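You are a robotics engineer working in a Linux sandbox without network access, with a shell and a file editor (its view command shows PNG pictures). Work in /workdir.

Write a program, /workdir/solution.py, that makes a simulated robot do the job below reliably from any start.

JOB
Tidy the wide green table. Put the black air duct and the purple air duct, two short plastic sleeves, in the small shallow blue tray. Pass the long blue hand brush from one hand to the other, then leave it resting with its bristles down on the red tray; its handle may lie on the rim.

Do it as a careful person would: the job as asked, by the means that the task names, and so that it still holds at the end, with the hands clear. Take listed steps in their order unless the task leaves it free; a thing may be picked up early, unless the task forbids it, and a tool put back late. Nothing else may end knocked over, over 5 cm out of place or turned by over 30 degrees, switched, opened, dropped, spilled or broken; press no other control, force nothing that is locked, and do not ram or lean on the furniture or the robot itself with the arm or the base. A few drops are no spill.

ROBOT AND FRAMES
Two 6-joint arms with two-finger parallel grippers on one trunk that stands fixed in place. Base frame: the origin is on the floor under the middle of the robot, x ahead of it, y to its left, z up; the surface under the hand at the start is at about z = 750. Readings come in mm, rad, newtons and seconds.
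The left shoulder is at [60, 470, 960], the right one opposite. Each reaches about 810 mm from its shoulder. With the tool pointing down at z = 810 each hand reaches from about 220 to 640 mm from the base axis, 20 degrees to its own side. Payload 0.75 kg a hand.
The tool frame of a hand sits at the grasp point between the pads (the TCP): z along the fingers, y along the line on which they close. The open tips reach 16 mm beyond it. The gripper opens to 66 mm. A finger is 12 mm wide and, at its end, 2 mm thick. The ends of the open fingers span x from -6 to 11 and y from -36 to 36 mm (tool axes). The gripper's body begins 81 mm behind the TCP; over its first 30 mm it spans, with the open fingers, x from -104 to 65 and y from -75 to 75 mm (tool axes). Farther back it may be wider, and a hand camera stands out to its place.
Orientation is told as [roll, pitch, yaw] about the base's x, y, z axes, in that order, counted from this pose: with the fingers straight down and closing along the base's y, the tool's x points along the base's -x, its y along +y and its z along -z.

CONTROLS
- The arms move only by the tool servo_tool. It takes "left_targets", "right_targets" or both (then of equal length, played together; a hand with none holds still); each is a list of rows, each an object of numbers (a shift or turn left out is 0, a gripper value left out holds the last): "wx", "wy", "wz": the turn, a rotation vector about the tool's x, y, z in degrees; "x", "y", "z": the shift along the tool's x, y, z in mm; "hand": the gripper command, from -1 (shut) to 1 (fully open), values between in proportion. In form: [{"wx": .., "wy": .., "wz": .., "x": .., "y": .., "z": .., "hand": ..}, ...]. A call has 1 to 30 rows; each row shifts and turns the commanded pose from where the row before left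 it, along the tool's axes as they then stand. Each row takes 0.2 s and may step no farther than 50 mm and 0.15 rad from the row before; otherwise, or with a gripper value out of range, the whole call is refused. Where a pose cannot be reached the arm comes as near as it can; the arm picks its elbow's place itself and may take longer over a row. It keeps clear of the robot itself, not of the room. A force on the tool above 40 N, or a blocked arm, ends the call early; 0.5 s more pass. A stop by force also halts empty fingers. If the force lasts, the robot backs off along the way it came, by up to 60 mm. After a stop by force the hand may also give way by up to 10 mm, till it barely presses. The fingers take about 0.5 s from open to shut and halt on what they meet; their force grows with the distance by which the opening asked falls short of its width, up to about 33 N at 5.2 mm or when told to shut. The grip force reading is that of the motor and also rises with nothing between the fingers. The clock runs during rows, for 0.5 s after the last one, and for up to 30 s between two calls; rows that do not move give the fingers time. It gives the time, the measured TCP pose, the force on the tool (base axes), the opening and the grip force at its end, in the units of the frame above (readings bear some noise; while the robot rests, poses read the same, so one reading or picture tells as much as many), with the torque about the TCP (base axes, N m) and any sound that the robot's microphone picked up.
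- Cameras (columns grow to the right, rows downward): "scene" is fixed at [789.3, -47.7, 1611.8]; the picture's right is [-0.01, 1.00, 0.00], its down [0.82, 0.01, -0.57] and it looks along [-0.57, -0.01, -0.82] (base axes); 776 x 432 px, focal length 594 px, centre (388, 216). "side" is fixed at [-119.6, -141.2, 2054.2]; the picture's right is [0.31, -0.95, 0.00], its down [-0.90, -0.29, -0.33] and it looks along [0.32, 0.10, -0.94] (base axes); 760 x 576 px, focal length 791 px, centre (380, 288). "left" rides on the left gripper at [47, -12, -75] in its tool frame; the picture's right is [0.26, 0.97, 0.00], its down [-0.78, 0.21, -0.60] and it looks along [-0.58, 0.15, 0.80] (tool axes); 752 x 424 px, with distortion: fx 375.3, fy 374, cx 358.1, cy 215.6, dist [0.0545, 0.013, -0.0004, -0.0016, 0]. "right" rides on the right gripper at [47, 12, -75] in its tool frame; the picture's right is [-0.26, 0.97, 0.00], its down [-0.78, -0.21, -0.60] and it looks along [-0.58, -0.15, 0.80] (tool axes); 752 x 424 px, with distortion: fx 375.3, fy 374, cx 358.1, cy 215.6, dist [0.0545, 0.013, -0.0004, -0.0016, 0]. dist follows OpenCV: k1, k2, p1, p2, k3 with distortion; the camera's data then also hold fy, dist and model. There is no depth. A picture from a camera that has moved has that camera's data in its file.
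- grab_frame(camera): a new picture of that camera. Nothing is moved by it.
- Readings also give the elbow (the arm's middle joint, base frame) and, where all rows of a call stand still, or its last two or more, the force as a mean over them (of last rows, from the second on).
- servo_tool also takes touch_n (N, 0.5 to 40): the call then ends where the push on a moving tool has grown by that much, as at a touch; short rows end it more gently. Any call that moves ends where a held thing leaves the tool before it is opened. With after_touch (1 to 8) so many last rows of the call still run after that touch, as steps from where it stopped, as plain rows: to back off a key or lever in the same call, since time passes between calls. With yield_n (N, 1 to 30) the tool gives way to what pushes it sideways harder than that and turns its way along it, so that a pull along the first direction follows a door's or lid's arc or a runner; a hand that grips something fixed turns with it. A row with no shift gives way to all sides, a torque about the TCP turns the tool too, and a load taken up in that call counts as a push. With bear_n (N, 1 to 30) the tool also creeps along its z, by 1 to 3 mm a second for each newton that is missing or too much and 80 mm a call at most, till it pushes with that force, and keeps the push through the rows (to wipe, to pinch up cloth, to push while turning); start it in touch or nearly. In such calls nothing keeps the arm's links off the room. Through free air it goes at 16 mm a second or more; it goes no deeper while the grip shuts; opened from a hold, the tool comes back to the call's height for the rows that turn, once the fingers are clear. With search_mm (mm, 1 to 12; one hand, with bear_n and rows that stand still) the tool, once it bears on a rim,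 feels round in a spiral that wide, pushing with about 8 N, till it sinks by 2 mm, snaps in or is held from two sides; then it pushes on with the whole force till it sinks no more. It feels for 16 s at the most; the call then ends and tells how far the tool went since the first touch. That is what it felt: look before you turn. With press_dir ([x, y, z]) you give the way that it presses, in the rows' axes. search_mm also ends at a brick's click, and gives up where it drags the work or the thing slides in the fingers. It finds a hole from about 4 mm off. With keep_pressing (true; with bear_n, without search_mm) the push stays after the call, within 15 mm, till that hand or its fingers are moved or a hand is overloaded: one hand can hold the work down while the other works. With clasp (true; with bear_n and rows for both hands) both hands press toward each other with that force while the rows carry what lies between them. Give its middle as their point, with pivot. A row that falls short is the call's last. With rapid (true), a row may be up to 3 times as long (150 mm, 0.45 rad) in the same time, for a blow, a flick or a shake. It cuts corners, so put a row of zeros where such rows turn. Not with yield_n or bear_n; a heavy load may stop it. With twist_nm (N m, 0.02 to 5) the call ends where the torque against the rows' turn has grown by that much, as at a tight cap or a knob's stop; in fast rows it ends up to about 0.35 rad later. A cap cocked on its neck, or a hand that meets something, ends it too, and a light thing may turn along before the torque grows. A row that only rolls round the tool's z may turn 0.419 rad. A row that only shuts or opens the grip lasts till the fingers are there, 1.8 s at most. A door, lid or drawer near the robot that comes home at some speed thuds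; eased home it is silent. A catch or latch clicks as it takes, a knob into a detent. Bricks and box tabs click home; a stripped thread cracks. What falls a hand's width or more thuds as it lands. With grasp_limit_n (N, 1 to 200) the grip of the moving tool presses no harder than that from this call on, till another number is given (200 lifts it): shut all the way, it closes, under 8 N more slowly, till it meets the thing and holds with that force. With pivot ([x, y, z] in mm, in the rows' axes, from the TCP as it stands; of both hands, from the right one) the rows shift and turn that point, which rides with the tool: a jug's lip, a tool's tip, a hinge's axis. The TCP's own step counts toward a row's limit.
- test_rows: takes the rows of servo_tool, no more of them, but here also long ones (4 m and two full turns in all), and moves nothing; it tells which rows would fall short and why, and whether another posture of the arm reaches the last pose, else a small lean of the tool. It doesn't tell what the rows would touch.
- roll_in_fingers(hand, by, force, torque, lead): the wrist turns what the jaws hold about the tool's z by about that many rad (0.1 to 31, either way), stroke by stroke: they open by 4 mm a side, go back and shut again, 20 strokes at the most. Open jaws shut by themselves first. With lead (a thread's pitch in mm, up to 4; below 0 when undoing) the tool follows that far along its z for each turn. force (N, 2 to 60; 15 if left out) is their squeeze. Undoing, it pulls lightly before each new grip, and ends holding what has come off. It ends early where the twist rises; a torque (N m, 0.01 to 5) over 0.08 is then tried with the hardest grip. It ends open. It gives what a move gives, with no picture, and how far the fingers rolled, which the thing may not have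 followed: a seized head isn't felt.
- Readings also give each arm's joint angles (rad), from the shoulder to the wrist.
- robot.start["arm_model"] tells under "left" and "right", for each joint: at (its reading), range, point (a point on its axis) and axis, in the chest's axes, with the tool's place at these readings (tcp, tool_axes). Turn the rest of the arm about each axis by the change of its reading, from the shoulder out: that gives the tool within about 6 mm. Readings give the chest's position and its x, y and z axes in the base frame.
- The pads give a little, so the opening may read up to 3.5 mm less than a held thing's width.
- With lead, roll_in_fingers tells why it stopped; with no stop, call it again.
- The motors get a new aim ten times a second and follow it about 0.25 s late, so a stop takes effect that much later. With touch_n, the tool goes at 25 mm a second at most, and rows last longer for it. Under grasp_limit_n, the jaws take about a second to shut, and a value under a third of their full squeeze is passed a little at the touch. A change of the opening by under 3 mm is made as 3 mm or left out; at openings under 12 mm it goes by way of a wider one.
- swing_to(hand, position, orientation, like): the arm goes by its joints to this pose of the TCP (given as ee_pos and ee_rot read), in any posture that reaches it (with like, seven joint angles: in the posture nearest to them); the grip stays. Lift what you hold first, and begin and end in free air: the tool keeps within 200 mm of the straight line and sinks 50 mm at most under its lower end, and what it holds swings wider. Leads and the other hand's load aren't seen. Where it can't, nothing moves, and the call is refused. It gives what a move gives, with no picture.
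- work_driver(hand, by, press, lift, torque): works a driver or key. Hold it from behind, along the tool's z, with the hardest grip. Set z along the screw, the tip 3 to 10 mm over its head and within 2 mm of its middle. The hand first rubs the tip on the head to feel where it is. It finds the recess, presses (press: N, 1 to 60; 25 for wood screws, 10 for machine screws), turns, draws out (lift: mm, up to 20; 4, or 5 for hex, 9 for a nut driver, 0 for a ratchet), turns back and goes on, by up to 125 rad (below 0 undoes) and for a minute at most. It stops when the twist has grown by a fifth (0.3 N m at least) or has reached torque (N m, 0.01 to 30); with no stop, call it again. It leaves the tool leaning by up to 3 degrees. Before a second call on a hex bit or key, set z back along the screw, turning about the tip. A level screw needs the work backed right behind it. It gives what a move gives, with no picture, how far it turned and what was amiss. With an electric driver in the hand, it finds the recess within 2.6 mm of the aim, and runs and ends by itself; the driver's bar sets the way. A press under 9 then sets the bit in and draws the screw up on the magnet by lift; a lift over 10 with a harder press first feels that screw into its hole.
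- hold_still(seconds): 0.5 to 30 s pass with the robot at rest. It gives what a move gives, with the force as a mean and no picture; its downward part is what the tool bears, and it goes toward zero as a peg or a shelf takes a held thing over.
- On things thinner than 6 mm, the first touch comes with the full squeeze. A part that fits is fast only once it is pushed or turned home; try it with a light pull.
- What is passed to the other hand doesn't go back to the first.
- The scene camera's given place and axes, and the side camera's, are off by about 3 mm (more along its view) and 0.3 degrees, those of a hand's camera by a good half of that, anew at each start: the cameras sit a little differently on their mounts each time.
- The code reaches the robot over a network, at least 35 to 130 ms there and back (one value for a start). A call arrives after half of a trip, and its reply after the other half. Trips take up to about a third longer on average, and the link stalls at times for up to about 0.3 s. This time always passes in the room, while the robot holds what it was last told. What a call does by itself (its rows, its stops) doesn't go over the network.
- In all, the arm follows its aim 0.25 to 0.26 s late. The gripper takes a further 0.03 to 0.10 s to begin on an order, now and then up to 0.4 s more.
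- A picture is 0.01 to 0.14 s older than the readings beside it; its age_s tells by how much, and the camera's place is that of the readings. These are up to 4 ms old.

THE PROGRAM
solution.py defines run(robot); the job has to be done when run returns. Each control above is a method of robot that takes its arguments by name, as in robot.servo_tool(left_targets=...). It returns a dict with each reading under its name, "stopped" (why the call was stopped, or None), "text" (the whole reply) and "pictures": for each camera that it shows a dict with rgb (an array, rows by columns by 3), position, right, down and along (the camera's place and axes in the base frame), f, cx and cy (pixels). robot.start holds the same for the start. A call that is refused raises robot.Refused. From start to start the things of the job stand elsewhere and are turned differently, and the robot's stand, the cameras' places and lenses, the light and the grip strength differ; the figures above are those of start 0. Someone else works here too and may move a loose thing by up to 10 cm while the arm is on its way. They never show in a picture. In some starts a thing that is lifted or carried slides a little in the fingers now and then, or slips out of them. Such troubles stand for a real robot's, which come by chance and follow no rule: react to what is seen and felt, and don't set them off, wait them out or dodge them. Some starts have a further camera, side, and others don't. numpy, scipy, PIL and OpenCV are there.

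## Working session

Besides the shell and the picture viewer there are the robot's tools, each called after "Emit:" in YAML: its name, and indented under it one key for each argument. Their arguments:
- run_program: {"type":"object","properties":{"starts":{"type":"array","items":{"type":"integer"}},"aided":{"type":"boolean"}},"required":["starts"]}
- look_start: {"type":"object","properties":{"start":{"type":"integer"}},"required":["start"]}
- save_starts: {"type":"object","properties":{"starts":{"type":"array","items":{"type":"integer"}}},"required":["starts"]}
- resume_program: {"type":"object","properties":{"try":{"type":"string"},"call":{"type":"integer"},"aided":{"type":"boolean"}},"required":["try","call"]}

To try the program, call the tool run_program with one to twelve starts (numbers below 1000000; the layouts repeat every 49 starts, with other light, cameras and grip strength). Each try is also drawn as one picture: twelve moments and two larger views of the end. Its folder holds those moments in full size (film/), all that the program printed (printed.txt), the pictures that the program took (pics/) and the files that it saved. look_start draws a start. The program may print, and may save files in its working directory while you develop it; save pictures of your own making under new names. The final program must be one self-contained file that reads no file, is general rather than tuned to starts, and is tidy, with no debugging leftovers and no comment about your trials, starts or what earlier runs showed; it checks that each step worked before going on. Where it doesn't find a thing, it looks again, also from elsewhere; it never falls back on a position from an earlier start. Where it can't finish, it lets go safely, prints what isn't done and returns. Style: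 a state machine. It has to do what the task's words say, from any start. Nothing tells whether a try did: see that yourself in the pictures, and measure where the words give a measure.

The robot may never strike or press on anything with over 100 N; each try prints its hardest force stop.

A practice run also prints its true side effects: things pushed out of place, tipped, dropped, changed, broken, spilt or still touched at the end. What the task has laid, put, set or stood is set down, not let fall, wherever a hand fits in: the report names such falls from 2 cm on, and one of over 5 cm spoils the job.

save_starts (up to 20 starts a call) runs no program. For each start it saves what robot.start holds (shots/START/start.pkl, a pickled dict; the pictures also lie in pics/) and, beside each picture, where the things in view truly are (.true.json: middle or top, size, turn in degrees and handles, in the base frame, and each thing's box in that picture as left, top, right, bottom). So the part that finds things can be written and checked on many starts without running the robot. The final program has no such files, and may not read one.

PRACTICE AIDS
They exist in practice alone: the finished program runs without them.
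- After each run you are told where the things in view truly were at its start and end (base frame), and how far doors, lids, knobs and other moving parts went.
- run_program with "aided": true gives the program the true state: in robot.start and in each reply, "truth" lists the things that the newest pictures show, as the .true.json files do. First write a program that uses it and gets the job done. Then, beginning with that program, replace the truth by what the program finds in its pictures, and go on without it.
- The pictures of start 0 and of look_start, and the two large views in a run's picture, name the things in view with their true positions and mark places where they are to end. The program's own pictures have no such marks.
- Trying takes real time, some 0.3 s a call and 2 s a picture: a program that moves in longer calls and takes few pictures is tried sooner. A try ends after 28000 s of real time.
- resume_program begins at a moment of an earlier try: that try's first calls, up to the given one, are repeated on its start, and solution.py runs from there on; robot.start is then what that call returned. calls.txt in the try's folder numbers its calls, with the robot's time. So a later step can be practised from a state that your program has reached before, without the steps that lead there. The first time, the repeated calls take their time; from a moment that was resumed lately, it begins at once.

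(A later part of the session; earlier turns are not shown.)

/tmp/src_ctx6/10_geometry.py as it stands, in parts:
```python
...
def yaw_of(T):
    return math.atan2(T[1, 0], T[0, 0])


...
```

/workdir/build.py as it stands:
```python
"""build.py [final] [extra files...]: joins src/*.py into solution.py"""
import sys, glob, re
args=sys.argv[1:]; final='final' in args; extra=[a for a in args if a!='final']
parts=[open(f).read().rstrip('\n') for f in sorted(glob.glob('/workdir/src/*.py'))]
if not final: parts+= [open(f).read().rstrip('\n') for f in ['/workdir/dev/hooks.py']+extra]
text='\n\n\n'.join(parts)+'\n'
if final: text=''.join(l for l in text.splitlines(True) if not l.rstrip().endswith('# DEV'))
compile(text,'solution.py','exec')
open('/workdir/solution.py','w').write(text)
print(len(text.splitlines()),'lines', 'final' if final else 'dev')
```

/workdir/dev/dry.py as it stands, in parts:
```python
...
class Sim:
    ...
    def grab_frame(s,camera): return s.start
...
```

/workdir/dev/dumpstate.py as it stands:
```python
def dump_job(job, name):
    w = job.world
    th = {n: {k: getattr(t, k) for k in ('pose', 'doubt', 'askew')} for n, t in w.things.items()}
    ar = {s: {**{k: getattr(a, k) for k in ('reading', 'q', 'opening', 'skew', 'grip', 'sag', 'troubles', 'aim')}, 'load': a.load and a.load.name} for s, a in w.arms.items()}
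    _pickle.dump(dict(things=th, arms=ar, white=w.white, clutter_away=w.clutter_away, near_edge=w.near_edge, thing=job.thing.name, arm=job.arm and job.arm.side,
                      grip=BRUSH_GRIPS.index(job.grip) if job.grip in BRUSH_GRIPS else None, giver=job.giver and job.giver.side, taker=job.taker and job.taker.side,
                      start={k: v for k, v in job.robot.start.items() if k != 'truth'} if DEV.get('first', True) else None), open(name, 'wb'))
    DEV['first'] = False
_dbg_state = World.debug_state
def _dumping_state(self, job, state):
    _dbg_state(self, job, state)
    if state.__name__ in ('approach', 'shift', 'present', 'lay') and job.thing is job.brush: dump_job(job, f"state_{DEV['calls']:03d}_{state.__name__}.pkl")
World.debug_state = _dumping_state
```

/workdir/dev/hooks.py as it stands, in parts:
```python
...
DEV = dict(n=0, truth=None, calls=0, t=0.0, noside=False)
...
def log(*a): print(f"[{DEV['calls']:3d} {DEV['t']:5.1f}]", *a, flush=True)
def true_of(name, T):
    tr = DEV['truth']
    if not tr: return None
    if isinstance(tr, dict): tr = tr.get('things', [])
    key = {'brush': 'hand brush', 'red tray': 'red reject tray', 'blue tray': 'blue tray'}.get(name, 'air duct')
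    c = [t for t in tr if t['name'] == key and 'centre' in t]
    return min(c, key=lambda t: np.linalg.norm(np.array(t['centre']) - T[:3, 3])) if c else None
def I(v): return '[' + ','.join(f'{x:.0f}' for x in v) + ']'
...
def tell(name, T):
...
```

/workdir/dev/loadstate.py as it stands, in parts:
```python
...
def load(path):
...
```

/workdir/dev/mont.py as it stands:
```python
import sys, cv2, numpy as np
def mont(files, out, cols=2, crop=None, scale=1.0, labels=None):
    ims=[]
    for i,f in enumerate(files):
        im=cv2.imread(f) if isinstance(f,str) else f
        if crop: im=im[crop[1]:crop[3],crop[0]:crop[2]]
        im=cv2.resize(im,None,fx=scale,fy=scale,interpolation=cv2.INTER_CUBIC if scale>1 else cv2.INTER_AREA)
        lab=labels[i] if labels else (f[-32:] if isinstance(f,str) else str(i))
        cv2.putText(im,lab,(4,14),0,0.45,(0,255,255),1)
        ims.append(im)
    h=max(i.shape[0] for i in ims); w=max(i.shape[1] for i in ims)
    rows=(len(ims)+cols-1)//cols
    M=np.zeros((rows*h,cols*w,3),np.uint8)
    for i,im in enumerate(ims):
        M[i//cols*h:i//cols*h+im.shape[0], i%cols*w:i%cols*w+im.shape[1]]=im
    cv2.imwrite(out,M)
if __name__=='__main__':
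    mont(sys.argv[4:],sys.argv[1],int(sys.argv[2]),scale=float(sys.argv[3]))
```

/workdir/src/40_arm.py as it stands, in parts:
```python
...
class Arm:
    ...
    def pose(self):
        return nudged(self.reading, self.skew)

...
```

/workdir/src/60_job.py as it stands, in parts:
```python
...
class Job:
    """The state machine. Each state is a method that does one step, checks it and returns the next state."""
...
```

```bash
cd /workdir; cat src/45_world.py
```

```text
# ------------------------------------------------------------------ what is known of the table

def loose(shift, angle):
    """The spread of a pose that may be off in every way."""
    return np.diag([shift] * 3 + [angle] * 3)


RIGID = loose(1e-3, 1e-5)


def at_rest(thing, T, shift, angle):
    """The spread of a thing that rests at T: on something level, unless it lies askew."""
    if not thing.askew:
        return np.diag([shift, shift, 0.3, 1e-3, 1e-3, angle if thing.period else 1e-4])
    turns = T[:3, :3].T * np.array([[angle], [angle], [angle if thing.period else 1e-4]])
    return block_diag(np.diag([shift, shift, shift / 3]), turns)


def in_fingers(hand, T, shift, angle):
    """The spread of a held thing at T: it may slide and pivot between the pads, and be off in every way."""
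    x, y, z = hand[:3, :3].T
    pivot = np.r_[np.cross(y, T[:3, 3] - hand[:3, 3]), y]
    return np.vstack([loose(shift, angle), np.r_[5 * x, 0, 0, 0], np.r_[5 * z, 0, 0, 0], 0.14 * pivot])


def distance(A, B):
    return np.linalg.norm(A[:2, 3] - B[:2, 3])


def gap(points, bodies):
    """The least distance between the points and the bodies, up to 40 mm; below zero they overlap."""
    low, high = points.min(axis=0), points.max(axis=0)
    least = 40.0
    for solid, T, _ in bodies:
        corners = carry(T, solid.corners)
        near_low, near_high = corners.min(axis=0) - max(least, 0), corners.max(axis=0) + max(least, 0)
        if (near_low < high).all() and (low < near_high).all():
            near = points[((near_low < points) & (points < near_high)).all(axis=1)]
            least = solid.depth(carry(inverse(T), near)).min(initial=least)
    return least


def room_to_rise(points, bodies, way=UP):
    return min(gap(points + height * way, bodies) for height in (10, 20, 35, 55, 80))


def overhung(points, bodies):
    """Tells whether the points would come too near to one of the bodies if they rose straight up."""
    return room_to_rise(points, bodies) < min(gap(points, bodies), 7) - 1.5


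class World:
    """The things' poses and the arms, kept up to date from the pictures and the readings."""

    def __init__(self, robot):
        self.robot = robot
        self.things = make_things()
        self.arms = {side: Arm(robot, side, self.note) for side in ("left", "right")}
        self.fixed = [c for c in ("scene", "side") if c in robot.start["pictures"]]
        self.camera_poses = {}
        self.last_views = {}        # of the fixed cameras
        self.cells = np.stack(np.meshgrid(np.arange(*WORK_AREA[:2], 8.0), np.arange(*WORK_AREA[2:], 8.0),
                                          [TABLE_Z + 20], indexing="ij"), -1)[:, :, 0]
        self.white = np.zeros(self.cells.shape[:2], np.uint8)
        self.charted = np.zeros(self.white.size, bool)   # the cells that a fixed camera has shown
        self.clutter_away = np.full(self.white.shape, 100.0, np.float32)
        self.changes = 0            # how often a thing has been found elsewhere than it was
        self.near_edge = math.inf   # the table is known to reach this near to the robot

    def note(self, reply):
        for arm in self.arms.values():
            arm.update(reply)

    def other(self, arm):
        return next(a for a in self.arms.values() if a is not arm)

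    def holder(self, thing):
        return next((arm for arm in self.arms.values() if arm.load is thing), None)

    def resting(self):
        return [t for t in self.things.values() if t.pose is not None and not self.holder(t)]

    def in_the_way(self, thing=None):
        """The bodies of the resting things but this one."""
        return [(s, t.pose, 1.0) for t in self.resting() if t is not thing for s in t.obstacle]

    def obstacles(self, but=None):
        return self.in_the_way(but) + [(PLATFORM, np.eye(4), 0.0)]

    def around(self, arm):
        """All that this arm has to keep clear of, the other arm and its load included."""
        other = self.other(arm)
        load = [(s, other.pose @ other.grip, 0.0) for s in other.load.obstacle] if other.load else []
        return self.obstacles() + other.bodies(0.0) + load

    def support(self, points):
        """The height of the table or the tray under each point."""
        height = np.full(len(points), TABLE_Z)
        for tray in self.resting():
            if tray.size:
                inset = tray.inset(points)
                height += np.where(inset > TRAY_RIM, TRAY_FLOOR, tray.size[2]) * (inset > 0)
        return height

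    def note_clutter(self, view, fixed):
        """Marks where this picture shows the white parts that are no business of the job.

        A hand's camera only fills in what the fixed ones miss, and only from above: glare looks white, too.
        """
        cells = self.cells.reshape(-1, 3)
        at = view.project(cells)
        known = view.inside(at)
        if not fixed:
            known &= ~self.charted & (unit(view.pose[:3, 3] - cells)[:, 2] > 0.5)
        known[known] = ~view.blocked(cells[known], self.in_the_way())
        self.charted |= known & fixed
        if known.any():
            self.white.reshape(-1)[known] = sample(view.maps["white"], at[known]) > 0.5
        solid = cv2.morphologyEx(self.white, cv2.MORPH_OPEN, np.ones((2, 2), np.uint8))
        self.clutter_away = 8.0 * np.minimum(cv2.distanceTransform(1 - solid, cv2.DIST_L2, 3), 12) - 4

    def clutter_gap(self, points):
        at = np.clip((points[:, :2] - self.cells[0, 0, :2]) / 8, 0, np.array(self.white.shape) - 1)
        return np.maximum(sample(self.clutter_away, at[:, ::-1]), points[:, 2] - TABLE_Z - CLUTTER_HEIGHT).min()

    def view(self, camera):
        picture = self.robot.grab_frame(camera=camera)["pictures"][camera]
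        view = View(picture)
        view.standing = [(PLATFORM, np.eye(4), 0.0)]
        for arm in self.arms.values():
            if arm.side == camera:
                arm.see_at(view.pose @ inverse(arm.camera))
                view.pose = arm.pose @ arm.camera
                view.riding = [(s, inverse(arm.camera) @ T, 1.5) for s, T in hand_bodies(arm.opening, with_palm=False)]
            else:
                view.standing += arm.bodies(4.0)
        view.pose = self.camera_poses.get(camera, view.pose)
        return view

    def loads(self, but=None):
        """The bodies of the held things but this one."""
        return [(s, arm.pose @ arm.grip, 4.0) for arm in self.arms.values()
                if arm.load and arm.load is not but for s in arm.load.obstacle]

    def refine(self, view, thing, T, reaches, spread):
        """Fits one thing to a picture, from the pose T on."""
        guess = Guess(thing, T, spread)
        guess.hiders = self.in_the_way(thing) + self.loads(thing)
        jiggle(view, guess)
        fit(view, [guess], RIGID, reaches)
        return guess

    def match_brush(self, views, point, starts):
        """Fits the brush, however it lies about a point, to all these pictures at once: its pose and its score."""
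        brush, tray = self.things["brush"], self.things["blue tray"]
        lookalikes = [] if tray.pose is None else [(s, tray.pose, 6.0) for s in tray.shape.solids]
        return match_brush([Silhouette(v, point, self.in_the_way(brush), lookalikes) for v in views], starts)

    def ways_to_lie(self, view, thing, T):
        """The poses in which a thing may lie if it shows about where it would at T, each with a spread and a score."""
        if not thing.askew:
            return [(T, at_rest(thing, T, 12.0, 0.12), 1.0)]
        point = standing(*T[:2, 3], yaw_of(T), TABLE_Z + thing.top)
        starts = [point @ pose(-attitude @ thing.middle * (0, 1, 1), attitude) for attitude in thing.attitudes]
        if thing.name == "brush":
            T, score = self.match_brush([view] + [w for w in thing.witnesses if w is not view], point[:3, 3], starts)
            return [(T, at_rest(thing, T, 3.0, 0.03), score / 200)]
        depth = np.r_[unit(view.pose[:3, 3] - point[:3, 3]) * thing.top / 2, 0, 0, 0]
        return [(T, np.vstack([at_rest(thing, T, 12.0, 0.2), depth]), 1.0) for T in starts]

    def seek(self, view, thing):
        """Seeks a thing all over a picture: its pose and how surely it is there, or None."""
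        places = search(view, thing, self.in_the_way(thing) + self.loads(thing))
        if thing.askew and thing.pose is not None:
            places.append((standing(*carry(thing.pose, thing.middle * (0, 0, 1))[:2], yaw_of(thing.pose)), 0.7))
        best = None
        for place, score in places:
            for T, spread, credit in self.ways_to_lie(view, thing, place):
                guess = self.refine(view, thing, T, (10, 6, 4, 3), spread)
                merit = score ** (0.3 if thing.askew else 1) * credit * (0.1 + guess.closeness)
                merit *= min(1.0, 2 * guess.in_view / guess.whole)
                if thing.pose is not None:
                    merit /= 1 + (distance(guess.pose, thing.pose) / 120) ** 2
                self.debug_seek(thing, place, merit, guess)  # DEV
                shunned = any(distance(guess.pose, wrong) < 25 for wrong in thing.not_at)
                if guess.confirmed() and score * guess.share > 0.2 and not shunned and (not best or merit > best[1]):
                    best = guess.pose, merit
        return best

    def find_near(self, view, thing):
        """Where a picture shows a thing: near where it was, or else anywhere; None where it doesn't."""
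        if thing.pose is not None:
            guess = self.refine(view, thing, thing.pose, (16, 10, 6, 4, 3), at_rest(thing, thing.pose, 12.0, 0.06))
            if guess.confirmed() and guess.share > 0.72:
                return guess.pose
            if thing.size and guess.in_view < 0.4 * guess.whole:
                return None
        found = self.seek(view, thing)
        return found and found[0]

    def track(self, view, holder, shift, angle):
        """Finds how a thing now sits in the fingers; tells whether the picture shows it there."""
        thing, T = holder.load, holder.pose @ holder.grip
        guess = self.refine(view, thing, T, (16, 10, 6, 4, 3), in_fingers(holder.pose, T, shift, angle))
        if guess.confirmed():
            holder.grip = inverse(holder.pose) @ guess.pose
        thing.pose = holder.pose @ holder.grip
        return guess

    def relocate(self, thing, T):
        """Notes that a thing has been moved, and with a tray what lies in it."""
        if thing.pose is not None and T is not None:
            if offset(T, thing.pose, 80) < 9 and not thing.askew:
                return
            for inner in self.resting() if thing.size else ():
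                if not inner.size and thing.inset(carry(inner.pose, inner.middle)) > 0:
                    turned = wrap(yaw_of(T) - yaw_of(thing.pose), math.pi)
                    inner.pose = standing(*T[:2, 3], turned) @ shifted(inner.pose, -thing.pose[:3, 3])
        thing.pose, thing.doubt = T, ROUGH
        self.changes += 1

    def find_again(self, views, thing):
        """Where the fixed cameras show a thing; its last pose where they can't tell, None where it is gone."""
        gone = thing.pose is None
        if not gone:
            spread = at_rest(thing, thing.pose, 10.0, 0.06)
            checks = [self.refine(view, thing, thing.pose, (5, 3, 3), spread) for view in views]
            best = max(checks, key=lambda g: g.seen * g.confirmed())
            if best.confirmed() and not (thing.period and best.doubtful()):
                return thing.pose if thing.askew and offset(best.pose, thing.pose, 80) < 15 else best.pose
            gone = not best.confirmed() and any(g.refuted() for g in checks)
            if not (gone or thing.period and any(g.doubtful() for g in checks)):
                return thing.pose
        thing.witnesses = views if thing.askew else []
        found = [s for s in (self.seek(view, thing) for view in views) if s]
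        return max(found, key=lambda s: s[1])[0] if found else None if gone else thing.pose

    def calibrate(self):
        """Fits the fixed cameras' last pictures to where the hands' cameras have since shown the things to be."""
        for camera, view in self.last_views.items():
            guesses = [Guess(t, t.pose, at_rest(t, t.pose, t.doubt / 2, t.doubt / 300))
                       for t in self.resting() if not t.askew]
            align(view, guesses, 0.015)
            fit(view, guesses, loose(4.0, 0.005), (8, 6, 4, 3))
            if sum(g.confirmed() for g in guesses) >= 2 and not any(g.doubtful() and g.whole > 80 for g in guesses):
                self.camera_poses[camera] = view.pose
            self.debug(view, guesses + [Guess(t, t.pose, RIGID) for t in self.resting() if t.askew], None, camera)  # DEV

    def survey(self, things, forget=True):
        """Checks these things with the fixed cameras, and seeks those that are not where they were."""
        self.calibrate()
        views = self.last_views = {camera: self.view(camera) for camera in self.fixed}
        for thing in things:
            if self.holder(thing):
                guess = self.track(views["scene"], self.holder(thing), 2.0, 0.02)
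                self.debug(views["scene"], [guess], None, "held")  # DEV
                continue
            T = self.find_again(list(views.values()), thing)
            if T is not thing.pose and (forget or T is not None):
                self.relocate(thing, T)
        for view in views.values():
            self.note_clutter(view, fixed=True)

    def bearings(self, arm):
        """A new picture of a hand's camera, with that camera and the resting things fitted to it."""
        widest, play = (0.05, loose(4.0, 0.02)) if arm.skew_known else (0.17, loose(9.0, 0.05))
        for last_try in (False, True):
            view = self.view(arm.side)
            expected, changes = view.pose, self.changes
            guesses = {t: Guess(t, t.pose, at_rest(t, t.pose, t.doubt, t.doubt / 150))
                       for t in self.resting() if not t.askew}
            askew = [(s, t.pose, 4.0) for t in self.resting() if t.askew for s in t.obstacle]
            for guess in guesses.values():
                guess.hiders = self.loads() + askew
            align(view, list(guesses.values()), widest)
            for thing, guess in guesses.items():
                if thing.doubt > SURE:
                    jiggle(view, guess)
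            fit(view, list(guesses.values()), play, (16, 12, 8, 5, 3))
            jumped = arm.skew_known and offset(view.pose, expected, 150) > 14
            suspects = [t for t, g in guesses.items() if g.doubtful() or jumped and g.in_view]
            if suspects and not last_try:
                self.debug(view, list(guesses.values()), arm, "suspect")  # DEV
                self.survey(suspects, forget=False)
            if self.changes == changes:
                break
        if not any(g.confirmed() for g in guesses.values()):
            view.pose = expected
        return view, guesses, expected, play

    def look(self, arm, target=None, anew=False):
        """Takes a picture with a hand's camera, to learn the hand's true pose and the things' poses.

        Tells whether the target is there: True, False, or None where the picture leaves it open.
        """
        view, guesses, expected, play = self.bearings(arm)
        marks = {t: g for t, g in guesses.items() if g.confirmed()}
        if target and not (target in marks or target.askew or self.holder(target)):
            T = self.find_near(view, target)
            if T is not None:
                marks[target] = guesses[target] = Guess(target, T, at_rest(target, T, 6.0, 0.05))
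        if marks:
            fit(view, list(marks.values()), play, (4, 3, 3), expected)
            arm.skew = step_between(arm.reading, view.pose @ inverse(arm.camera))
            arm.skew_known = True
        for thing, guess in marks.items():
            thing.pose, thing.doubt = guess.pose, SURE if guess.seen > 0.3 * guess.whole else thing.doubt
        if target and target.askew and not self.holder(target):
            found = self.seek(view, target) if anew else None
            T = found[0] if found else target.pose
            if T is not None:
                guesses[target] = self.refine(view, target, T, (10, 6, 4, 3), at_rest(target, T, 5.0, 0.05))
                target.pose = guesses[target].pose if guesses[target].confirmed() else target.pose
        for holder in self.arms.values():
            if holder.load:
                guesses[holder.load] = self.track(view, holder, *((1.0, 0.01) if holder is arm else (5.0, 0.03)))
        if not self.loads():
            self.note_clutter(view, fixed=False)
        self.debug(view, list(guesses.values()), arm)  # DEV
        guess = guesses.get(target)
        return None if guess is None else True if guess.confirmed() else False if guess.refuted() else None

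    def get_clear(self, arm):
        """Takes a hand aslant out from under whatever is over it or over its load."""
        points, bodies = arm.points(arm.pose), self.around(arm)
        if overhung(points, bodies):
            slants = [UP + lean * heading(k * math.pi / 4) for lean in (0.5, 1.0, 2.0) for k in range(8)]
            way = max([UP] + [w for w in slants if arm.strain(shifted(arm.pose, 30 * w)) < math.inf],
                      key=lambda w: min(room_to_rise(points, bodies, w), 14) - 2 * np.linalg.norm(w))
            height = next((h for h in (15, 30, 45) if room_to_rise(points + h * way, bodies) > 10), 60)
            self.debug_clear(arm, way, height)  # DEV
            arm.move(shifted(arm.pose, height * way), pace=8.0)

    def travel(self, arm, goal):
        """Takes a hand to a pose, as low as the things and the other arm allow."""
        self.get_clear(arm)
        bodies, pace = self.around(arm), 24.0 if arm.load else 40.0

        def room(T):
            points = arm.points(T)
            return min(gap(points, bodies), self.clutter_gap(points), points[:, 2].min() - TABLE_Z)

        def raised(T, level):
            return shifted(T, UP * max(level - T[2, 3], 0.0))

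        def routes():
            for level in min(arm.pose[2, 3], goal[2, 3]) + np.array([0, 15, 30, 45, 60, 80, 100, 130, 170, 220]):
                start, end = raised(arm.pose, level), raised(goal, level)
                for path in arm.ways(arm.link.solve(arm.as_read(start), arm.q), end, pace):
                    yield min(room(T) for T in [start] + [arm.pose_at(q) for q in path]), start, path, end

        best = None
        for route in routes():
            best = route if best is None or route[0] > best[0] + 2 else best
            if best[0] >= TRAVEL_ROOM:
                break
        _, start, path, end = best
        self.debug_route(arm, best)  # DEV
        if start[2, 3] > arm.pose[2, 3] + 1:
            arm.move(start, pace / 2)
        arm.follow(path)
        if end[2, 3] > goal[2, 3] + 1:
            arm.move(goal, pace / 2)
```

```bash
cd /workdir; cat src/20_models.py; cat dev/hooks.py; cat /tmp/cfg2.py
```

```text
# ------------------------------------------------------------------ the things and the robot
# A thing's frame lies under its middle, on what it stands on, with x along its length.

DUCT_RADIUS, DUCT_HEIGHT = 22.5, 26.0
TRAY_FLOOR, TRAY_RIM = 4.0, 9.0   # the floor's height, the rim's width
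BLUE_TRAY, RED_TRAY = (162.0, 92.0, 28.0), (252.0, 172.0, 70.0)
HANDLE_RADIUS, HEAD_HALF_WIDTH = 12.0, 17.4
HEAD_FRONT, BRUSH_BALANCE, HEAD_REAR, HANDLE_END = -142.0, -35.0, 19.0, 142.0
BRUSH_BLOCKS = [("straw", (-138, -16, 0), (14, 16, 44.4)),   # the brush, roughly: each block's colour and two corners
                ("blue", (HEAD_FRONT, -16, 45), (HEAD_REAR, 16, 59)),
                ("blue", (0, -10.5, 49), (70, 10.5, 71)), ("blue", (70, -10, 54), (139, 10, 75))]


def duct_shape(colour):
    sleeve = np.vstack([ring(DUCT_RADIUS, 0), ring(DUCT_RADIUS, 24.4), ring(21.8, DUCT_HEIGHT)])
    flange = np.vstack([ring(25.6, 0), ring(25.6, 4)])
    return Shape(colour, [sleeve, flange])


def tray_shape(colour, length, width, height):
    a, b = length / 2 - 0.3, width / 2 - 0.3
    lip = np.vstack([box(-a, a, -b, b, height - 13.5, height - 1),
                     box(1 - a, a - 1, 1 - b, b - 1, height - 1, height)])
    return Shape(colour, [lip, box(6.4 - a, a - 6.4, 6.4 - b, b - 6.4, 0, height - 12)], spacing=6.0)


def tray_walls(length, width, height):
    a, b = length / 2, width / 2
    walls = [box(-a, a, -b, b, 0, TRAY_FLOOR)]
    for s in (-1, 1):
        walls += [box(s * a, s * (a - TRAY_RIM), -b, b, 0, height), box(-a, a, s * b, s * (b - TRAY_RIM), 0, height)]
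    return [Solid(w) for w in walls]


def handle_axis(x):
    """The point of the handle's axis at x, in the brush's frame."""
    return np.array([x, 0.0, 57.5 + 0.069 * x])


def brush_shape():
    head = [(x, s * (half - inset), z)
            for z, inset in ((44.4, 2.7), (47.1, 0), (56.6, 0), (59.3, 2.7))
            for x, half in ((HEAD_FRONT + inset, 12.6), (-106, HEAD_HALF_WIDTH), (HEAD_REAR - inset, HEAD_HALF_WIDTH))
            for s in (-1, 1)]
    sections = [(-3, 11.7, 11.0), (18, 11.7, 12.6), (60, 12.1, 12.6), (108, 11.3, 12.4),
                (130, 10.7, 9.0), (138, 8.0, 6.7), (HANDLE_END, 3.2, 2.7)]
    handle = np.vstack([handle_axis(x) + ring(1, 0, 16)[:, [2, 0, 1]] * (0, wide, high)
                        for x, wide, high in sections])
    return Shape("blue", [np.array(head), handle], plain=[box(-138, 14, -16, 16, 0, 44.4)])


def finger_solid(side):
    """A finger in the tool frame, as it stands with the gripper shut."""
    tip, root = box(0, 10.5, 0, side * 2, 15, 15), box(-25, 24, 0, side * 28, -52, -52)
    return Solid(np.vstack([tip, root]))


FINGERS = {side: (finger_solid(side), Solid(box(-26, 30, 0, side * 42, -81, -48))) for side in (-1, 1)}
PALM = [Solid(box(-36, 36, -62, 62, -120, -81)), Solid(box(-104, -30, -27, 27, -135, -81)),
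        Solid(box(30, 65, -24, 24, -111, -66)), Solid(box(-36, 36, -38, 38, -225, -120))]
PLATFORM = Solid(box(-250, 178, -610, 610, 785, 834))


def hand_bodies(opening, with_palm=True):
    """The hand's bodies with their poses in the tool frame."""
    bodies = [(s, pose((0, side * opening / 2, 0))) for side, solids in FINGERS.items() for s in solids]
    return bodies + [(s, np.eye(4)) for s in PALM] * with_palm


FINGER_POINTS = {side: np.vstack([tip.surface(4.0), root.surface(12.0)]) for side, (tip, root) in FINGERS.items()}
PALM_POINTS = np.vstack([s.surface(13.0) for s in PALM])


@cache
def hand_points(opening):
    return np.vstack([PALM_POINTS] + [points + (0, side * opening / 2, 0) for side, points in FINGER_POINTS.items()])


def link_solid(a, b, radius):
    return Solid(np.vstack([p + box(-1, 1, -1, 1, -1, 1) * radius for p in (a, b)]))


class Thing:
    """A thing of the job: its shape, its top's plan for the search, and where it is thought to be."""

    def __init__(self, name, shape, plan, top, period, middle=(0, 0, 0), attitudes=(), size=None):
        self.name, self.shape, self.top, self.period = name, shape, top, period
        self.plan = plan                      # convex polygons
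        self.middle = np.array(middle, float)
        self.attitudes = attitudes            # the ways in which it can lie
        self.size = size                      # a tray's length, width and height
        self.obstacle = tray_walls(*size) if size else shape.solids
        self.points = np.vstack([s.surface(10.0) for s in shape.solids])
        self.pose, self.doubt = None, ROUGH
        self.askew = False                    # it may lie in any way and on anything
        self.not_at = []                      # places where it was sought in vain
        self.witnesses = []                   # the fixed cameras' pictures of it since it fell

    def set_on(self, spot, attitude):
        """Its pose, turned so, with its middle over a spot and its lowest point on it."""
        x, y, _ = attitude @ self.middle
        return spot @ pose((-x, -y, -(self.points @ attitude[2]).min()), attitude)

    def inset(self, points):
        """How far the points lie within a tray's outer edge, seen from above."""
        return (np.array(self.size[:2]) / 2 - np.abs(carry(inverse(self.pose), points)[..., :2])).min(axis=-1)


def make_things():
    def rectangle(x0, x1, half):
        return np.array([(x0, -half), (x1, -half), (x1, half), (x0, half)])

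    things = [Thing(f"{colour} tray", tray_shape(colour, *size), [rectangle(-size[0] / 2, size[0] / 2, size[1] / 2)],
                    size[2] - 4, math.pi, size=size)
              for colour, size in (("red", RED_TRAY), ("blue", BLUE_TRAY))]
    rolled = [turn(UP * yaw) @ turn((k * math.pi / 2, 0, 0)) for yaw in (0, math.pi) for k in range(4)]
    things.append(Thing("brush", brush_shape(),
                        [rectangle(HEAD_FRONT, HEAD_REAR, HEAD_HALF_WIDTH), rectangle(0, HANDLE_END, HANDLE_RADIUS)],
                        57.0, 2 * math.pi, (BRUSH_BALANCE, 0, 52), rolled))
    tipped = [np.eye(3), UPSIDE_DOWN] + [turn(UP * k * math.pi / 4) @ turn((0, math.pi / 2, 0)) for k in range(8)]
    things += [Thing(f"{colour} duct", duct_shape(colour), [ring(DUCT_RADIUS, 0)[:, :2]], 18.0, 0.0,
                     (0, 0, DUCT_HEIGHT / 2), tipped)
               for colour in ("purple", "black")]
    return {t.name: t for t in things}
import pickle as _pickle, time as _time
np.set_printoptions(precision=1, suppress=True, linewidth=170)
DEV = dict(n=0, truth=None, calls=0, t=0.0, noside=False)
class Logged:
    def __init__(self, robot):
        self._r = robot; self.start = robot.start; self.Refused = robot.Refused
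        DEV['truth'] = robot.start.get('truth')
        if DEV['noside']: self.start['pictures'].pop('side', None)
    def __getattr__(self, name):
        f = getattr(self._r, name)
        def call(**kw):
            r = f(**kw); DEV['calls'] += 1
            if r.get('truth'):
                DEV['truth'] = tr = r['truth']
                for t in (tr.get('things', []) if isinstance(tr, dict) else tr):
                    if t['name'].endswith('tray') and 'centre' in t:
                        old = DEV.setdefault(t['name'], t['centre'])
                        if np.abs(np.subtract(old, t['centre'])).max() > 4: log('TRAY', t['name'], I(np.subtract(t['centre'], old))); DEV[t['name']] = t['centre']
            if 'time_s' in r: DEV['t'] = r['time_s']
            if r.get('stopped'): log('STOP', name, r['stopped'], '|', r['text'][:300].replace('\n', ' / '))
            return r
        return call
def log(*a): print(f"[{DEV['calls']:3d} {DEV['t']:5.1f}]", *a, flush=True)
def true_of(name, T):
    tr = DEV['truth']
    if not tr: return None
    if isinstance(tr, dict): tr = tr.get('things', [])
    key = {'brush': 'hand brush', 'red tray': 'red reject tray', 'blue tray': 'blue tray'}.get(name, 'air duct')
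    c = [t for t in tr if t['name'] == key and 'centre' in t]
    return min(c, key=lambda t: np.linalg.norm(np.array(t['centre']) - T[:3, 3])) if c else None
def I(v): return '[' + ','.join(f'{x:.0f}' for x in v) + ']'
def true_pitch(t):
    d = np.array(t['handles'][0]) - t['centre']
    return np.degrees(np.arctan2(d[2], np.hypot(d[0], d[1])) - np.arctan2(23.7, 84.5))
def tell(name, T):
    h = {'brush': 39, 'red tray': 35, 'blue tray': 14}.get(name, 13)
    c = carry(T, (0, 0, h)); tilt = np.degrees(np.arccos(min(1, T[2, 2])))
    t = true_of(name, T)
    s = name.split()[0][:3] + ('k' if 'black' in name else '') + ('e' + I(c - t['centre']) if t else I(c))
    if name == 'brush':
        e = np.degrees(Rotation.from_matrix(T[:3, :3]).as_euler('xyz'))
        s += f"p{-e[1]:.0f}r{e[0]:.0f}"
        if t: s += f"(p{true_pitch(t):.0f}t{t['tilt']})"
    elif tilt > 1 or (t and t['tilt']): s += f"t{tilt:.0f}" + (f"({t['tilt']})" if t else '')
    return s
def _debug(self, view, guesses, arm=None, tag=''):
    DEV['n'] += 1
    im = view.rgb[:, :, ::-1].astype(np.uint8).copy()
    names = []
    for g in guesses:
        name = next((t.name for t in self.things.values() if t.shape is g.shape), '?')
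        _, at, _, _ = view.outline(g.shape, g.pose, g.hiders + [b for o in guesses if o is not g for b in o.bodies()])
        for p in at: cv2.circle(im, tuple(np.round(p * 8).astype(int).tolist()), 10, (0, 255, 255) if g.confirmed() else (0, 0, 255), -1, cv2.LINE_AA, 3)
        if g.in_view or not g.whole: names.append(f"{tell(name, g.pose)}{g.seen}/{g.telling}{'' if g.confirmed() else '?'}")
    cv2.imwrite(f"dbg_{DEV['n']:03d}.jpg", im, [cv2.IMWRITE_JPEG_QUALITY, 80])
    log(f"pic {DEV['n']} {tag}", *([arm.side[0] + I(arm.pose[:3, 3]) + 'sk' + I(arm.skew[:3]) + I(np.degrees(arm.skew[3:]))] if arm else []), *names)
World.debug = _debug
def _desc(g):
    if g is None: return 'None'
    z=g.pose[:3,2]
    if not g.end: return f"l{np.degrees(np.arccos(-z[2])):.0f}"
    fl='F' if g.pose[0,0]*(1 if g.end=='front' else -1)>0 else 'N'
    return f"{g.pose[0,3]:.0f}{g.end[0]}{np.degrees(np.arcsin(abs(z[0]))):.0f}{fl}"+(f"r{np.degrees(np.arctan2(z[1],-z[2])):.0f}" if abs(z[1])>.01 else '')
World.debug_plans = lambda self, plans: log('plans', *[f"{a.side}:{c:.1f} {_desc(g)};" for c, g, a in plans])
World.debug_route = lambda self, arm, r: log(f'route {arm.side} room {r[0]:.0f} from', I(r[1][:3, 3]), 'to', I(r[3][:3, 3]), len(r[2]))
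World.debug_state = lambda self, job, state: log('==', state.__name__, job.thing and job.thing.name, job.arm and job.arm.side, _desc(job.grip), 'open', job.left.opening, job.right.opening)
_run = run
def run(robot):
    import io, contextlib, traceback
    with open('log.txt', 'w') as f:
        with contextlib.redirect_stdout(f):
            try: _run(Logged(robot))
            except Exception: print(traceback.format_exc())
    lines = open('log.txt').read().splitlines()
    seq = [l.split('==')[1].split() for l in lines if '==' in l]
    print(' '.join(w[0][:4] + (f'({w[2][0]}{w[3]})' if w[0] in ('present', 'lay', 'shift', 'pull') else '') for w in seq if w[0] != 'choose'))
    print('\n'.join([l[:110] for l in lines if 'STOP' in l or 'MISS' in l or 'CLEAR' in l or 'TRAY' in l or 'SLID' in l][:8] + lines[-1:] if lines[-1] else lines[-8:]))
def _lag(self, lag, likely):
    if np.abs(lag - likely).max() > 0.012: log('lag', self.side, I(1000 * lag), I(1000 * likely), I(self.way))
Arm.debug_lag = _lag
def _seek(self, thing, place, score, g):
    if DEV.get('seek'): log('  seek', I(place[:3, 3]), f'm{score:.3f}', tell(thing.name, g.pose), 'z', I(10 * g.pose[:3, 2]), f'{g.seen}/{g.telling}/{g.in_view} c{g.closeness:.2f}')
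World.debug_seek = _seek
_track = World.track
def _tracking(self, view, holder, *a):
    old = holder.grip; g = _track(self, view, holder, *a)
    d = step_between(inverse(old), inverse(holder.grip))
    if not holder.load.period: d[5] = 0
    if np.linalg.norm(d[:3]) > (14 if holder.load.period else 5) or np.linalg.norm(d[3:]) > 0.17: log('SLID', holder.load.name, I(d[:3]), I(np.degrees(d[3:])))
    return g
World.track = _tracking
World.debug_clear = lambda self, arm, way, h: log('CLEAR', arm.side, I(way * h))
_world_seek = World.seek
def _dumping_seek(self, view, thing):
    if thing.askew and thing.period and DEV.get('dump'):
        def plain(v): return dict(v.__dict__, rgb=v.rgb.astype(np.uint8), maps=None, riding=[(s.corners, T, m) for s, T, m in v.riding], standing=[(s.corners, T, m) for s, T, m in v.standing])
        _pickle.dump(dict(view=plain(view), witnesses=[plain(w) for w in thing.witnesses if w is not view], poses={n: t.pose for n, t in self.things.items()},
                          truth=true_of('brush', np.eye(4))), open(f"seek_{DEV['calls']:03d}_{int(view.size[0])}.pkl", 'wb'))
    return _world_seek(self, view, thing)
World.seek = _dumping_seek
World.debug_miss = lambda self, arm, back, miss: miss > 3 and log('MISS', arm.side, back, f'{miss:.1f}')
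DEV['seek']=False
```

```bash
cd /workdir; ls runs/029_start3127 runs/029_start3127/film | head -80; grep -n "pull" runs/029_start3127/log.txt | head; sed -n '/== pull/,+25p' runs/029_start3127/log.txt | cut -c1-200 | head -60; sed -n 85,100p runs/029_start3127/calls.txt | cut -c1-200
```

```text
runs/029_start3127:
calls.txt
dbg_001.jpg
dbg_002.jpg
dbg_003.jpg
dbg_004.jpg
dbg_005.jpg
dbg_006.jpg
dbg_007.jpg
dbg_008.jpg
dbg_009.jpg
dbg_010.jpg
dbg_011.jpg
dbg_012.jpg
dbg_013.jpg
dbg_014.jpg
dbg_015.jpg
dbg_016.jpg
dbg_017.jpg
dbg_018.jpg
dbg_019.jpg
dbg_020.jpg
dbg_021.jpg
dbg_022.jpg
dbg_023.jpg
dbg_024.jpg
dbg_025.jpg
dbg_026.jpg
dbg_027.jpg
dbg_028.jpg
dbg_029.jpg
dbg_030.jpg
dbg_031.jpg
dbg_032.jpg
dbg_033.jpg
dbg_034.jpg
dbg_035.jpg
dbg_036.jpg
dbg_037.jpg
dbg_038.jpg
dbg_039.jpg
dbg_040.jpg
dbg_041.jpg
dbg_042.jpg
dbg_043.jpg
dbg_044.jpg
dbg_045.jpg
dbg_046.jpg
dbg_047.jpg
dbg_048.jpg
dbg_049.jpg
dbg_050.jpg
dbg_051.jpg
dbg_052.jpg
dbg_053.jpg
dbg_054.jpg
dbg_055.jpg
dbg_056.jpg
dbg_057.jpg
dbg_058.jpg
dbg_059.jpg
film
film.png
log.txt
pics
printed.txt
solution.py
state_079_approach.pkl
state_097_approach.pkl
state_104_approach.pkl
state_119_approach.pkl
state_125_approach.pkl

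runs/029_start3127/film:
00_0s.png
01_17s.png
02_43s.png
03_63s.png
04_77s.png
05_93s.png
85:[ 92 129.9] == pull brush left 114r0Nr12 open 21.6 65.9
[ 92 129.9] == pull brush left 114r0Nr12 open 21.6 65.9
[ 96 138.9] TRAY red reject tray [6,-1,0]
[ 97 141.5] == choose brush left 114r0Nr12 open 35.6 65.9
[ 97 141.5] == approach brush left 114r0Nr12 open 35.6 65.9
[ 97 141.5] plans left:7.7 49r38Nr15;
[ 97 141.5] plans right:inf None;
[ 97 141.5] route left room 36 from [241,140,875] to [259,148,877] 5
[ 99 154.3] pic 36 suspect l[262,148,878]sk[3,4,-4][3,-1,-2] rede[-4,0,-0]31/41 blue[0,-0,-0]7/7? brue[-7,-8,21]p-0r0(p-16t90)24/109?
[ 99 154.3] pic 37 scene rede[-3,0,-0]162/163 blue[-0,-0,-0]40/40 brue[-13,-7,21]p-0r-0(p-16t90)12/79? pure[1,-1,-0]3/11? blake[-0,-1,0]16/17
[ 99 154.3] pic 38 side rede[-4,-1,-0]148/151 blue[0,0,-0]26/27 brue[-12,-7,21]p-0r0(p-16t90)19/155?
[102 154.3] pic 39  l[253,148,881]sk[-5,4,-0][1,-1,-4] rede[-1,-1,-0]35/41 blue[0,-1,-0]3/3? brue[32,7,21]p-0r-0(p-16t90)8/87?
[102 154.3] == survey brush left 49r38Nr15 open 35.6 65.9
[102 154.3] pic 40 scene rede[-0,-0,-0]140/163 blue[0,-0,-0]65/65 pure[-0,-0,0]29/29 blake[-0,-0,0]25/29
[102 154.3] pic 41 side rede[-0,-1,-0]150/152 blue[-1,1,-0]24/24
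[104 154.3] == choose brush left 49r38Nr15 open 35.6 65.9
[104 154.3] == approach brush left 49r38Nr15 open 35.6 65.9
[104 154.3] plans left:2.4 6r22F;
[104 154.3] plans right:inf None;
[104 154.3] route left room 40 from [253,148,881] to [282,24,919] 20
[107 177.6] pic 42 suspect l[282,26,916]sk[-5,4,-0][1,-1,-4] blue[1,-1,-0]17/17 brue[31,6,21]p0r-0(p-16t90)27/101? pure[1,0,-0]17/20 blake[1,-0,0]1/2?
[107 177.6] pic 43 scene rede[-0,-0,-0]126/148 blue[0,-0,-0]64/64 brue[46,4,21]p-0r0(p-16t90)83/131 pure[-0,-0,0]29/29 blake[-0,-0,0]26/29
[107 177.6] pic 44 side rede[0,-1,-0]141/142 blue[-1,0,-0]21/21 brue[45,4,21]p-0r-0(p-16t90)2/108?
[109 177.6] pic 45  l[285,25,917]sk[-2,3,0][1,-2,-4] blue[-0,-0,-0]34/34 brue[31,6,21]p0r-0(p-16t90)27/101? pure[0,1,-0]19/20 blake[1,-0,0]1/2?
[109 177.6] == survey brush left 6r22F open 35.6 65.9
[109 177.6] pic 46 scene rede[-1,-0,-0]141/163 blue[-0,-0,-0]65/65 pure[-0,-0,0]29/29 blake[-0,-0,0]25/28
[109 177.6] pic 47 side rede[-1,-1,-0]149/151 blue[-1,-0,-0]5/6?
85 124.0 s servo_tool
86 124.9 s servo_tool
87 125.7 s servo_tool
88 126.6 s servo_tool
89 126.7 s grab_frame
90 128.3 s servo_tool
91 128.4 s grab_frame
92 129.9 s servo_tool
93 136.2 s servo_tool
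94 138.2 s servo_tool
95 138.9 s servo_tool
96 139.9 s servo_tool
97 141.5 s servo_tool
98 154.3 s servo_tool
99 154.4 s grab_frame
100 155.5 s grab_frame
```

```bash
cd /workdir; sed -n 66,90p runs/029_start3127/log.txt | cut -c1-220; python3 dev/mont.py /tmp/m.png 2 0.8 runs/029_start3127/dbg_034.jpg runs/029_start3127/dbg_035.jpg runs/029_start3127/dbg_036.jpg runs/029_start3127/dbg_037.jpg; ls runs/029_start3127/film
```

```text
[ 70  99.0] pic 28 scene rede[3,-0,-0]162/163 blue[1,1,0]44/44 brue[3,-2,0]p-0r0(p0t0)126/126 blake[1,-1,-0]22/24
[ 70  99.0] pic 29 side rede[2,-3,0]148/151 blue[1,1,-0]33/33 brue[1,-4,-0]p-0r-0(p0t0)162/162
[ 73  99.0] pic 30  l[334,178,810]sk[3,5,-3][2,-0,-2] blue[1,1,-0]18/18 blake[1,-0,0]19/20 pure[2,-0,-0]t2(0)30/30
[ 77 105.6] == verify purple duct left l0 open 56.9 65.9
[ 77 105.6] route left room 29 from [333,180,824] to [315,192,883] 2
[ 79 106.6] pic 31  l[315,192,881]sk[3,3,-4][3,-1,-2] blue[1,1,-0]53/53 pure[2,-0,-0]26/28 blake[1,-0,0]26/28
[ 79 106.6] == choose purple duct left l0 open 56.9 65.9
[ 79 106.6] == approach brush left l0 open 56.9 65.9
[ 79 106.6] plans left:36.8 49r38Nr15;
[ 79 106.6] plans right:inf None;
[ 79 106.6] plans left:19.1 114r0Nr12;
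[ 79 106.6] plans right:inf None;
[ 79 106.6] route left room 40 from [315,192,881] to [235,12,923] 7
[ 81 119.4] pic 32  l[234,16,921]sk[4,4,-3][2,-1,-2] rede[2,-2,-0]53/54 brue[1,-4,0]p-0r-0(p0t0)159/159
[ 81 119.4] == pick brush left 114r0Nr12 open 56.9 65.9
[ 84 122.4] pic 33  l[221,-29,864]sk[3,3,-4][2,-2,-2] rede[2,-2,-0]52/71 brue[1,-4,0]p-0r-0(p0t0)147/147
[ 89 126.6] pic 34  l[216,-28,850]sk[3,4,-4][3,-2,-2] rede[2,-2,-0]32/38 brue[1,-4,0]p-0r-0(p0t0)129/129
[ 91 128.3] pic 35  l[210,-27,824]sk[3,4,-4][3,-1,-2] rede[2,-2,-0]24/28 brue[1,-4,0]p-0r-0(p0t0)95/96
[ 92 129.9] == choose brush left 114r0Nr12 open 21.6 65.9
[ 92 129.9] == pull brush left 114r0Nr12 open 21.6 65.9
[ 96 138.9] TRAY red reject tray [6,-1,0]
[ 97 141.5] == choose brush left 114r0Nr12 open 35.6 65.9
[ 97 141.5] == approach brush left 114r0Nr12 open 35.6 65.9
[ 97 141.5] plans left:7.7 49r38Nr15;
[ 97 141.5] plans right:inf None;
00_0s.png
01_17s.png
02_43s.png
03_63s.png
04_77s.png
05_93s.png
06_119s.png
07_154s.png
08_176s.png
09_188s.png
10_274s.png
11_282s.png
```

View /tmp/m.png

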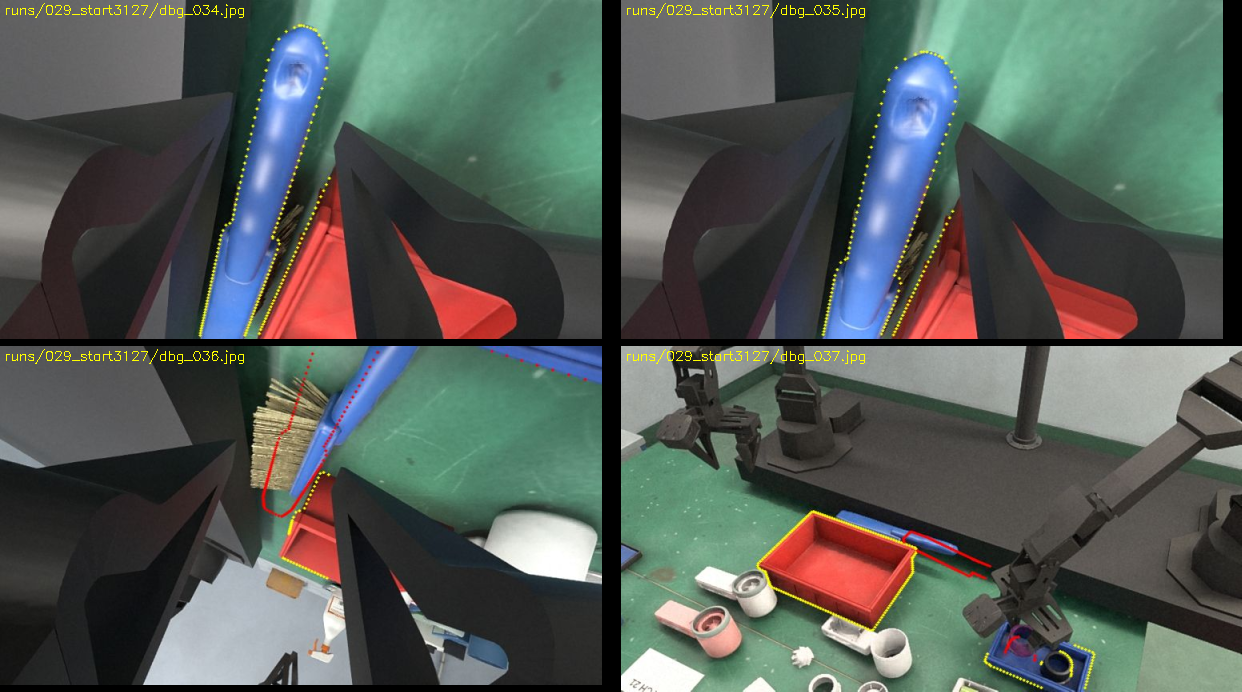

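```bash
cd /workdir; cat > dev/watchpull.py <<'EOF'
_pull = Job.pull
def _watched(self):
    arm, world = self.arm, self.world
    send = arm.send
    def sending(rows, **kw):
        for i in range(0, len(rows), 8):
            send(rows[i:i+8], **kw)
            r = self.robot.grab_frame(camera=arm.side)
            DEV['n'] += 1
            cv2.imwrite(f"dbg_{DEV['n']:03d}.jpg", r['pictures'][arm.side]['rgb'][:, :, ::-1])
            r2 = self.robot.grab_frame(camera='scene')
            cv2.imwrite(f"sc_{DEV['n']:03d}.jpg", r2['pictures']['scene']['rgb'][:, :, ::-1])
            t = true_of('brush', np.eye(4))
            B = arm.pose @ arm.grip
            log('watch', DEV['n'], len(rows), I(arm.pose[:3, 3]), f'open {arm.opening:.1f}', 'F', I(r[arm.side + '_ft_force']) if arm.side + '_ft_force' in r else '', tell('brush', B), f'yaw {np.degrees(yaw_of(B)):.1f}', t and (I(t['centre']), t.get('turn'), I(t['handles'][0])))
    arm.send = sending
    out = _pull(self)
    arm.send = send
    raise SystemError('stop')
_watched.__name__ = 'pull'
Job.pull = _watched
EOF
python3 build.py /tmp/cfg2.py dev/dumpstate.py dev/watchpull.py; python3 -c "
import json;d=json.load(open('shots/40/pics/000_scene.true.json'));print(json.dumps(d)[:1500])"
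```

```text
2221 lines dev
{"time_s": 0.0, "things": [{"name": "air duct", "centre": [216.0, 78.0, 763.0], "size": [52.0, 49.0, 26.0], "yaw": -71.0, "tilt": 0, "foot_top_z": [750.0, 776.0], "box": [422, 202, 452, 230]}, {"name": "blue tray", "centre": [335.0, 211.0, 764.0], "size": [162.0, 92.0, 28.0], "yaw": 90.0, "tilt": 0, "foot_top_z": [750.0, 778.0], "box": [488, 188, 592, 257]}, {"name": "air duct", "centre": [361.0, 73.0, 763.0], "size": [52.0, 49.0, 26.0], "yaw": 67.0, "tilt": 0, "foot_top_z": [750.0, 776.0], "box": [475, 248, 508, 280]}, {"name": "hand brush", "centre": [210.0, -139.0, 789.0], "size": [284.0, 36.0, 78.0], "yaw": -90.0, "tilt": 0, "foot_top_z": [750.0, 828.0], "handles": [[210.0, -54.0, 813.0]], "box": [241, 202, 402, 288]}, {"name": "red reject tray", "centre": [325.0, -200.0, 785.0], "size": [252.0, 172.0, 70.0], "yaw": -90.0, "tilt": 0, "foot_top_z": [750.0, 820.0], "box": [221, 231, 443, 407]}, {"name": "fan power button", "centre": [426.0, 195.0, 773.0], "handles": [[424.0, 195.0, 773.0]], "moves": "slides", "axis": [1.0, 0.0, 0.0], "now": -0.0, "shut_open": [0.0, 2.0]}, {"name": "battery cell", "centre": [445.0, 147.0, 768.0], "size": [65.0, 17.0, 17.0], "yaw": -90.0, "tilt": 8, "foot_top_z": [755.0, 781.0], "box": [547, 258, 583, 285]}, {"name": "cell spring", "centre": [445.0, 113.0, 763.0], "moves": "slides", "axis": [0.0, -0.99, -0.13], "now": 1.3, "shut_open": [0.0, 3.0]}, {"name": "fan housing", "centre": [445.0, 191.0, 774.0], "size": [176.0, 62.0, 56.0], "yaw": -9
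```

Emit:
run_program:
  starts: [3127]
  aided: true

```text
start 3127: the program ran to its end; ended at 107 s after 91 calls; force stops 0; side effects: none; picture: runs/030_start3127/film.png
truly, at the start (base frame, mm): air duct middle [216.0, 78.0, 763.0], turned -71.0 degrees; blue tray middle [335.0, 211.0, 764.0], turned 89.0 degrees; air duct middle [361.0, 73.0, 763.0], turned 67.0 degrees; hand brush middle [210.0, -139.0, 789.0], turned -90.0 degrees; red reject tray middle [325.0, -200.0, 785.0], turned -90.0 degrees; fan power button middle [426.0, 195.0, 773.0], slid to -0.0 (shut 0.0, open 2.0); battery cell middle [445.0, 147.0, 768.0], turned -90.0 degrees; cell spring middle [445.0, 113.0, 763.0], slid to 1.3 (shut 0.0, open 3.0); fan housing middle [445.0, 190.0, 774.0], turned -90.0 degrees; motor lead middle [474.0, 261.0, 789.0]; air duct middle [520.0, 150.0, 763.0], turned -90.0 degrees; fan power button middle [420.0, -65.0, 773.0], slid to -0.0 (shut 0.0, open 2.0); trim ring middle [450.0, -308.0, 816.0], turned -90.0 degrees; impeller middle [522.0, 255.0, 789.0], turned -90.0 degrees; fan housing middle [439.0, -70.0, 774.0], turned -95.0 degrees; motor shaft middle [522.0, -5.0, 780.0], turned to 0.0 degrees (shut 0.0, open 360.0)
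truly, at the end (base frame, mm): air duct middle [334.0, 243.0, 767.0], turned -114.0 degrees; blue tray middle [335.0, 210.0, 764.0], turned 89.0 degrees; air duct middle [334.0, 177.0, 767.0], turned 98.0 degrees; hand brush middle [222.0, 28.0, 789.0], turned -98.0 degrees; red reject tray middle [325.0, -200.0, 785.0], turned -90.0 degrees; trim ring middle [450.0, -308.0, 816.0], turned -90.0 degrees; handle cover middle [450.0, -397.0, 781.0], turned -90.0 degrees; battery cell middle [445.0, 147.0, 768.0], turned -90.0 degrees; fan power button middle [431.0, -356.0, 773.0], slid to -0.0 (shut 0.0, open 2.0); air duct middle [450.0, -306.0, 799.0], turned -90.0 degrees; cell spring middle [445.0, 113.0, 763.0], slid to 1.3 (shut 0.0, open 3.0); impeller middle [450.0, -306.0, 797.0], turned -90.0 degrees; fan housing middle [445.0, 190.0, 774.0], turned -90.0 degrees; hand fan middle [450.0, -361.0, 774.0], turned -90.0 degrees; motor core middle [450.0, -303.0, 772.0], turned -90.0 degrees; trim ring middle [545.0, -308.0, 816.0], turned -90.0 degrees
truly, parts that move: fan power button slides from 0 (shut) to 2 (open) mm: -0 at the start, -0 to -0 on the way, -0 at the end; cell spring slides from 0 (shut) to 3 (open) mm: 1.3 at the start, -0 to 1.3 on the way, 1.3 at the end; motor shaft turns from 0 (shut) to 360 (open) degrees: 0 at the start, 0 to 0 on the way, 0 at the end
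surv insp appr pick stow veri appr pick stow veri appr pick pull(l114r0Nr12)
    Job(robot).run()
    ~~~~~~~~~~~~~~^^
  File "solution.py", line 1656, in run
    state = state()
  File "solution.py", line 2219, in _watched
    raise SystemError('stop')
SystemError: stop
```

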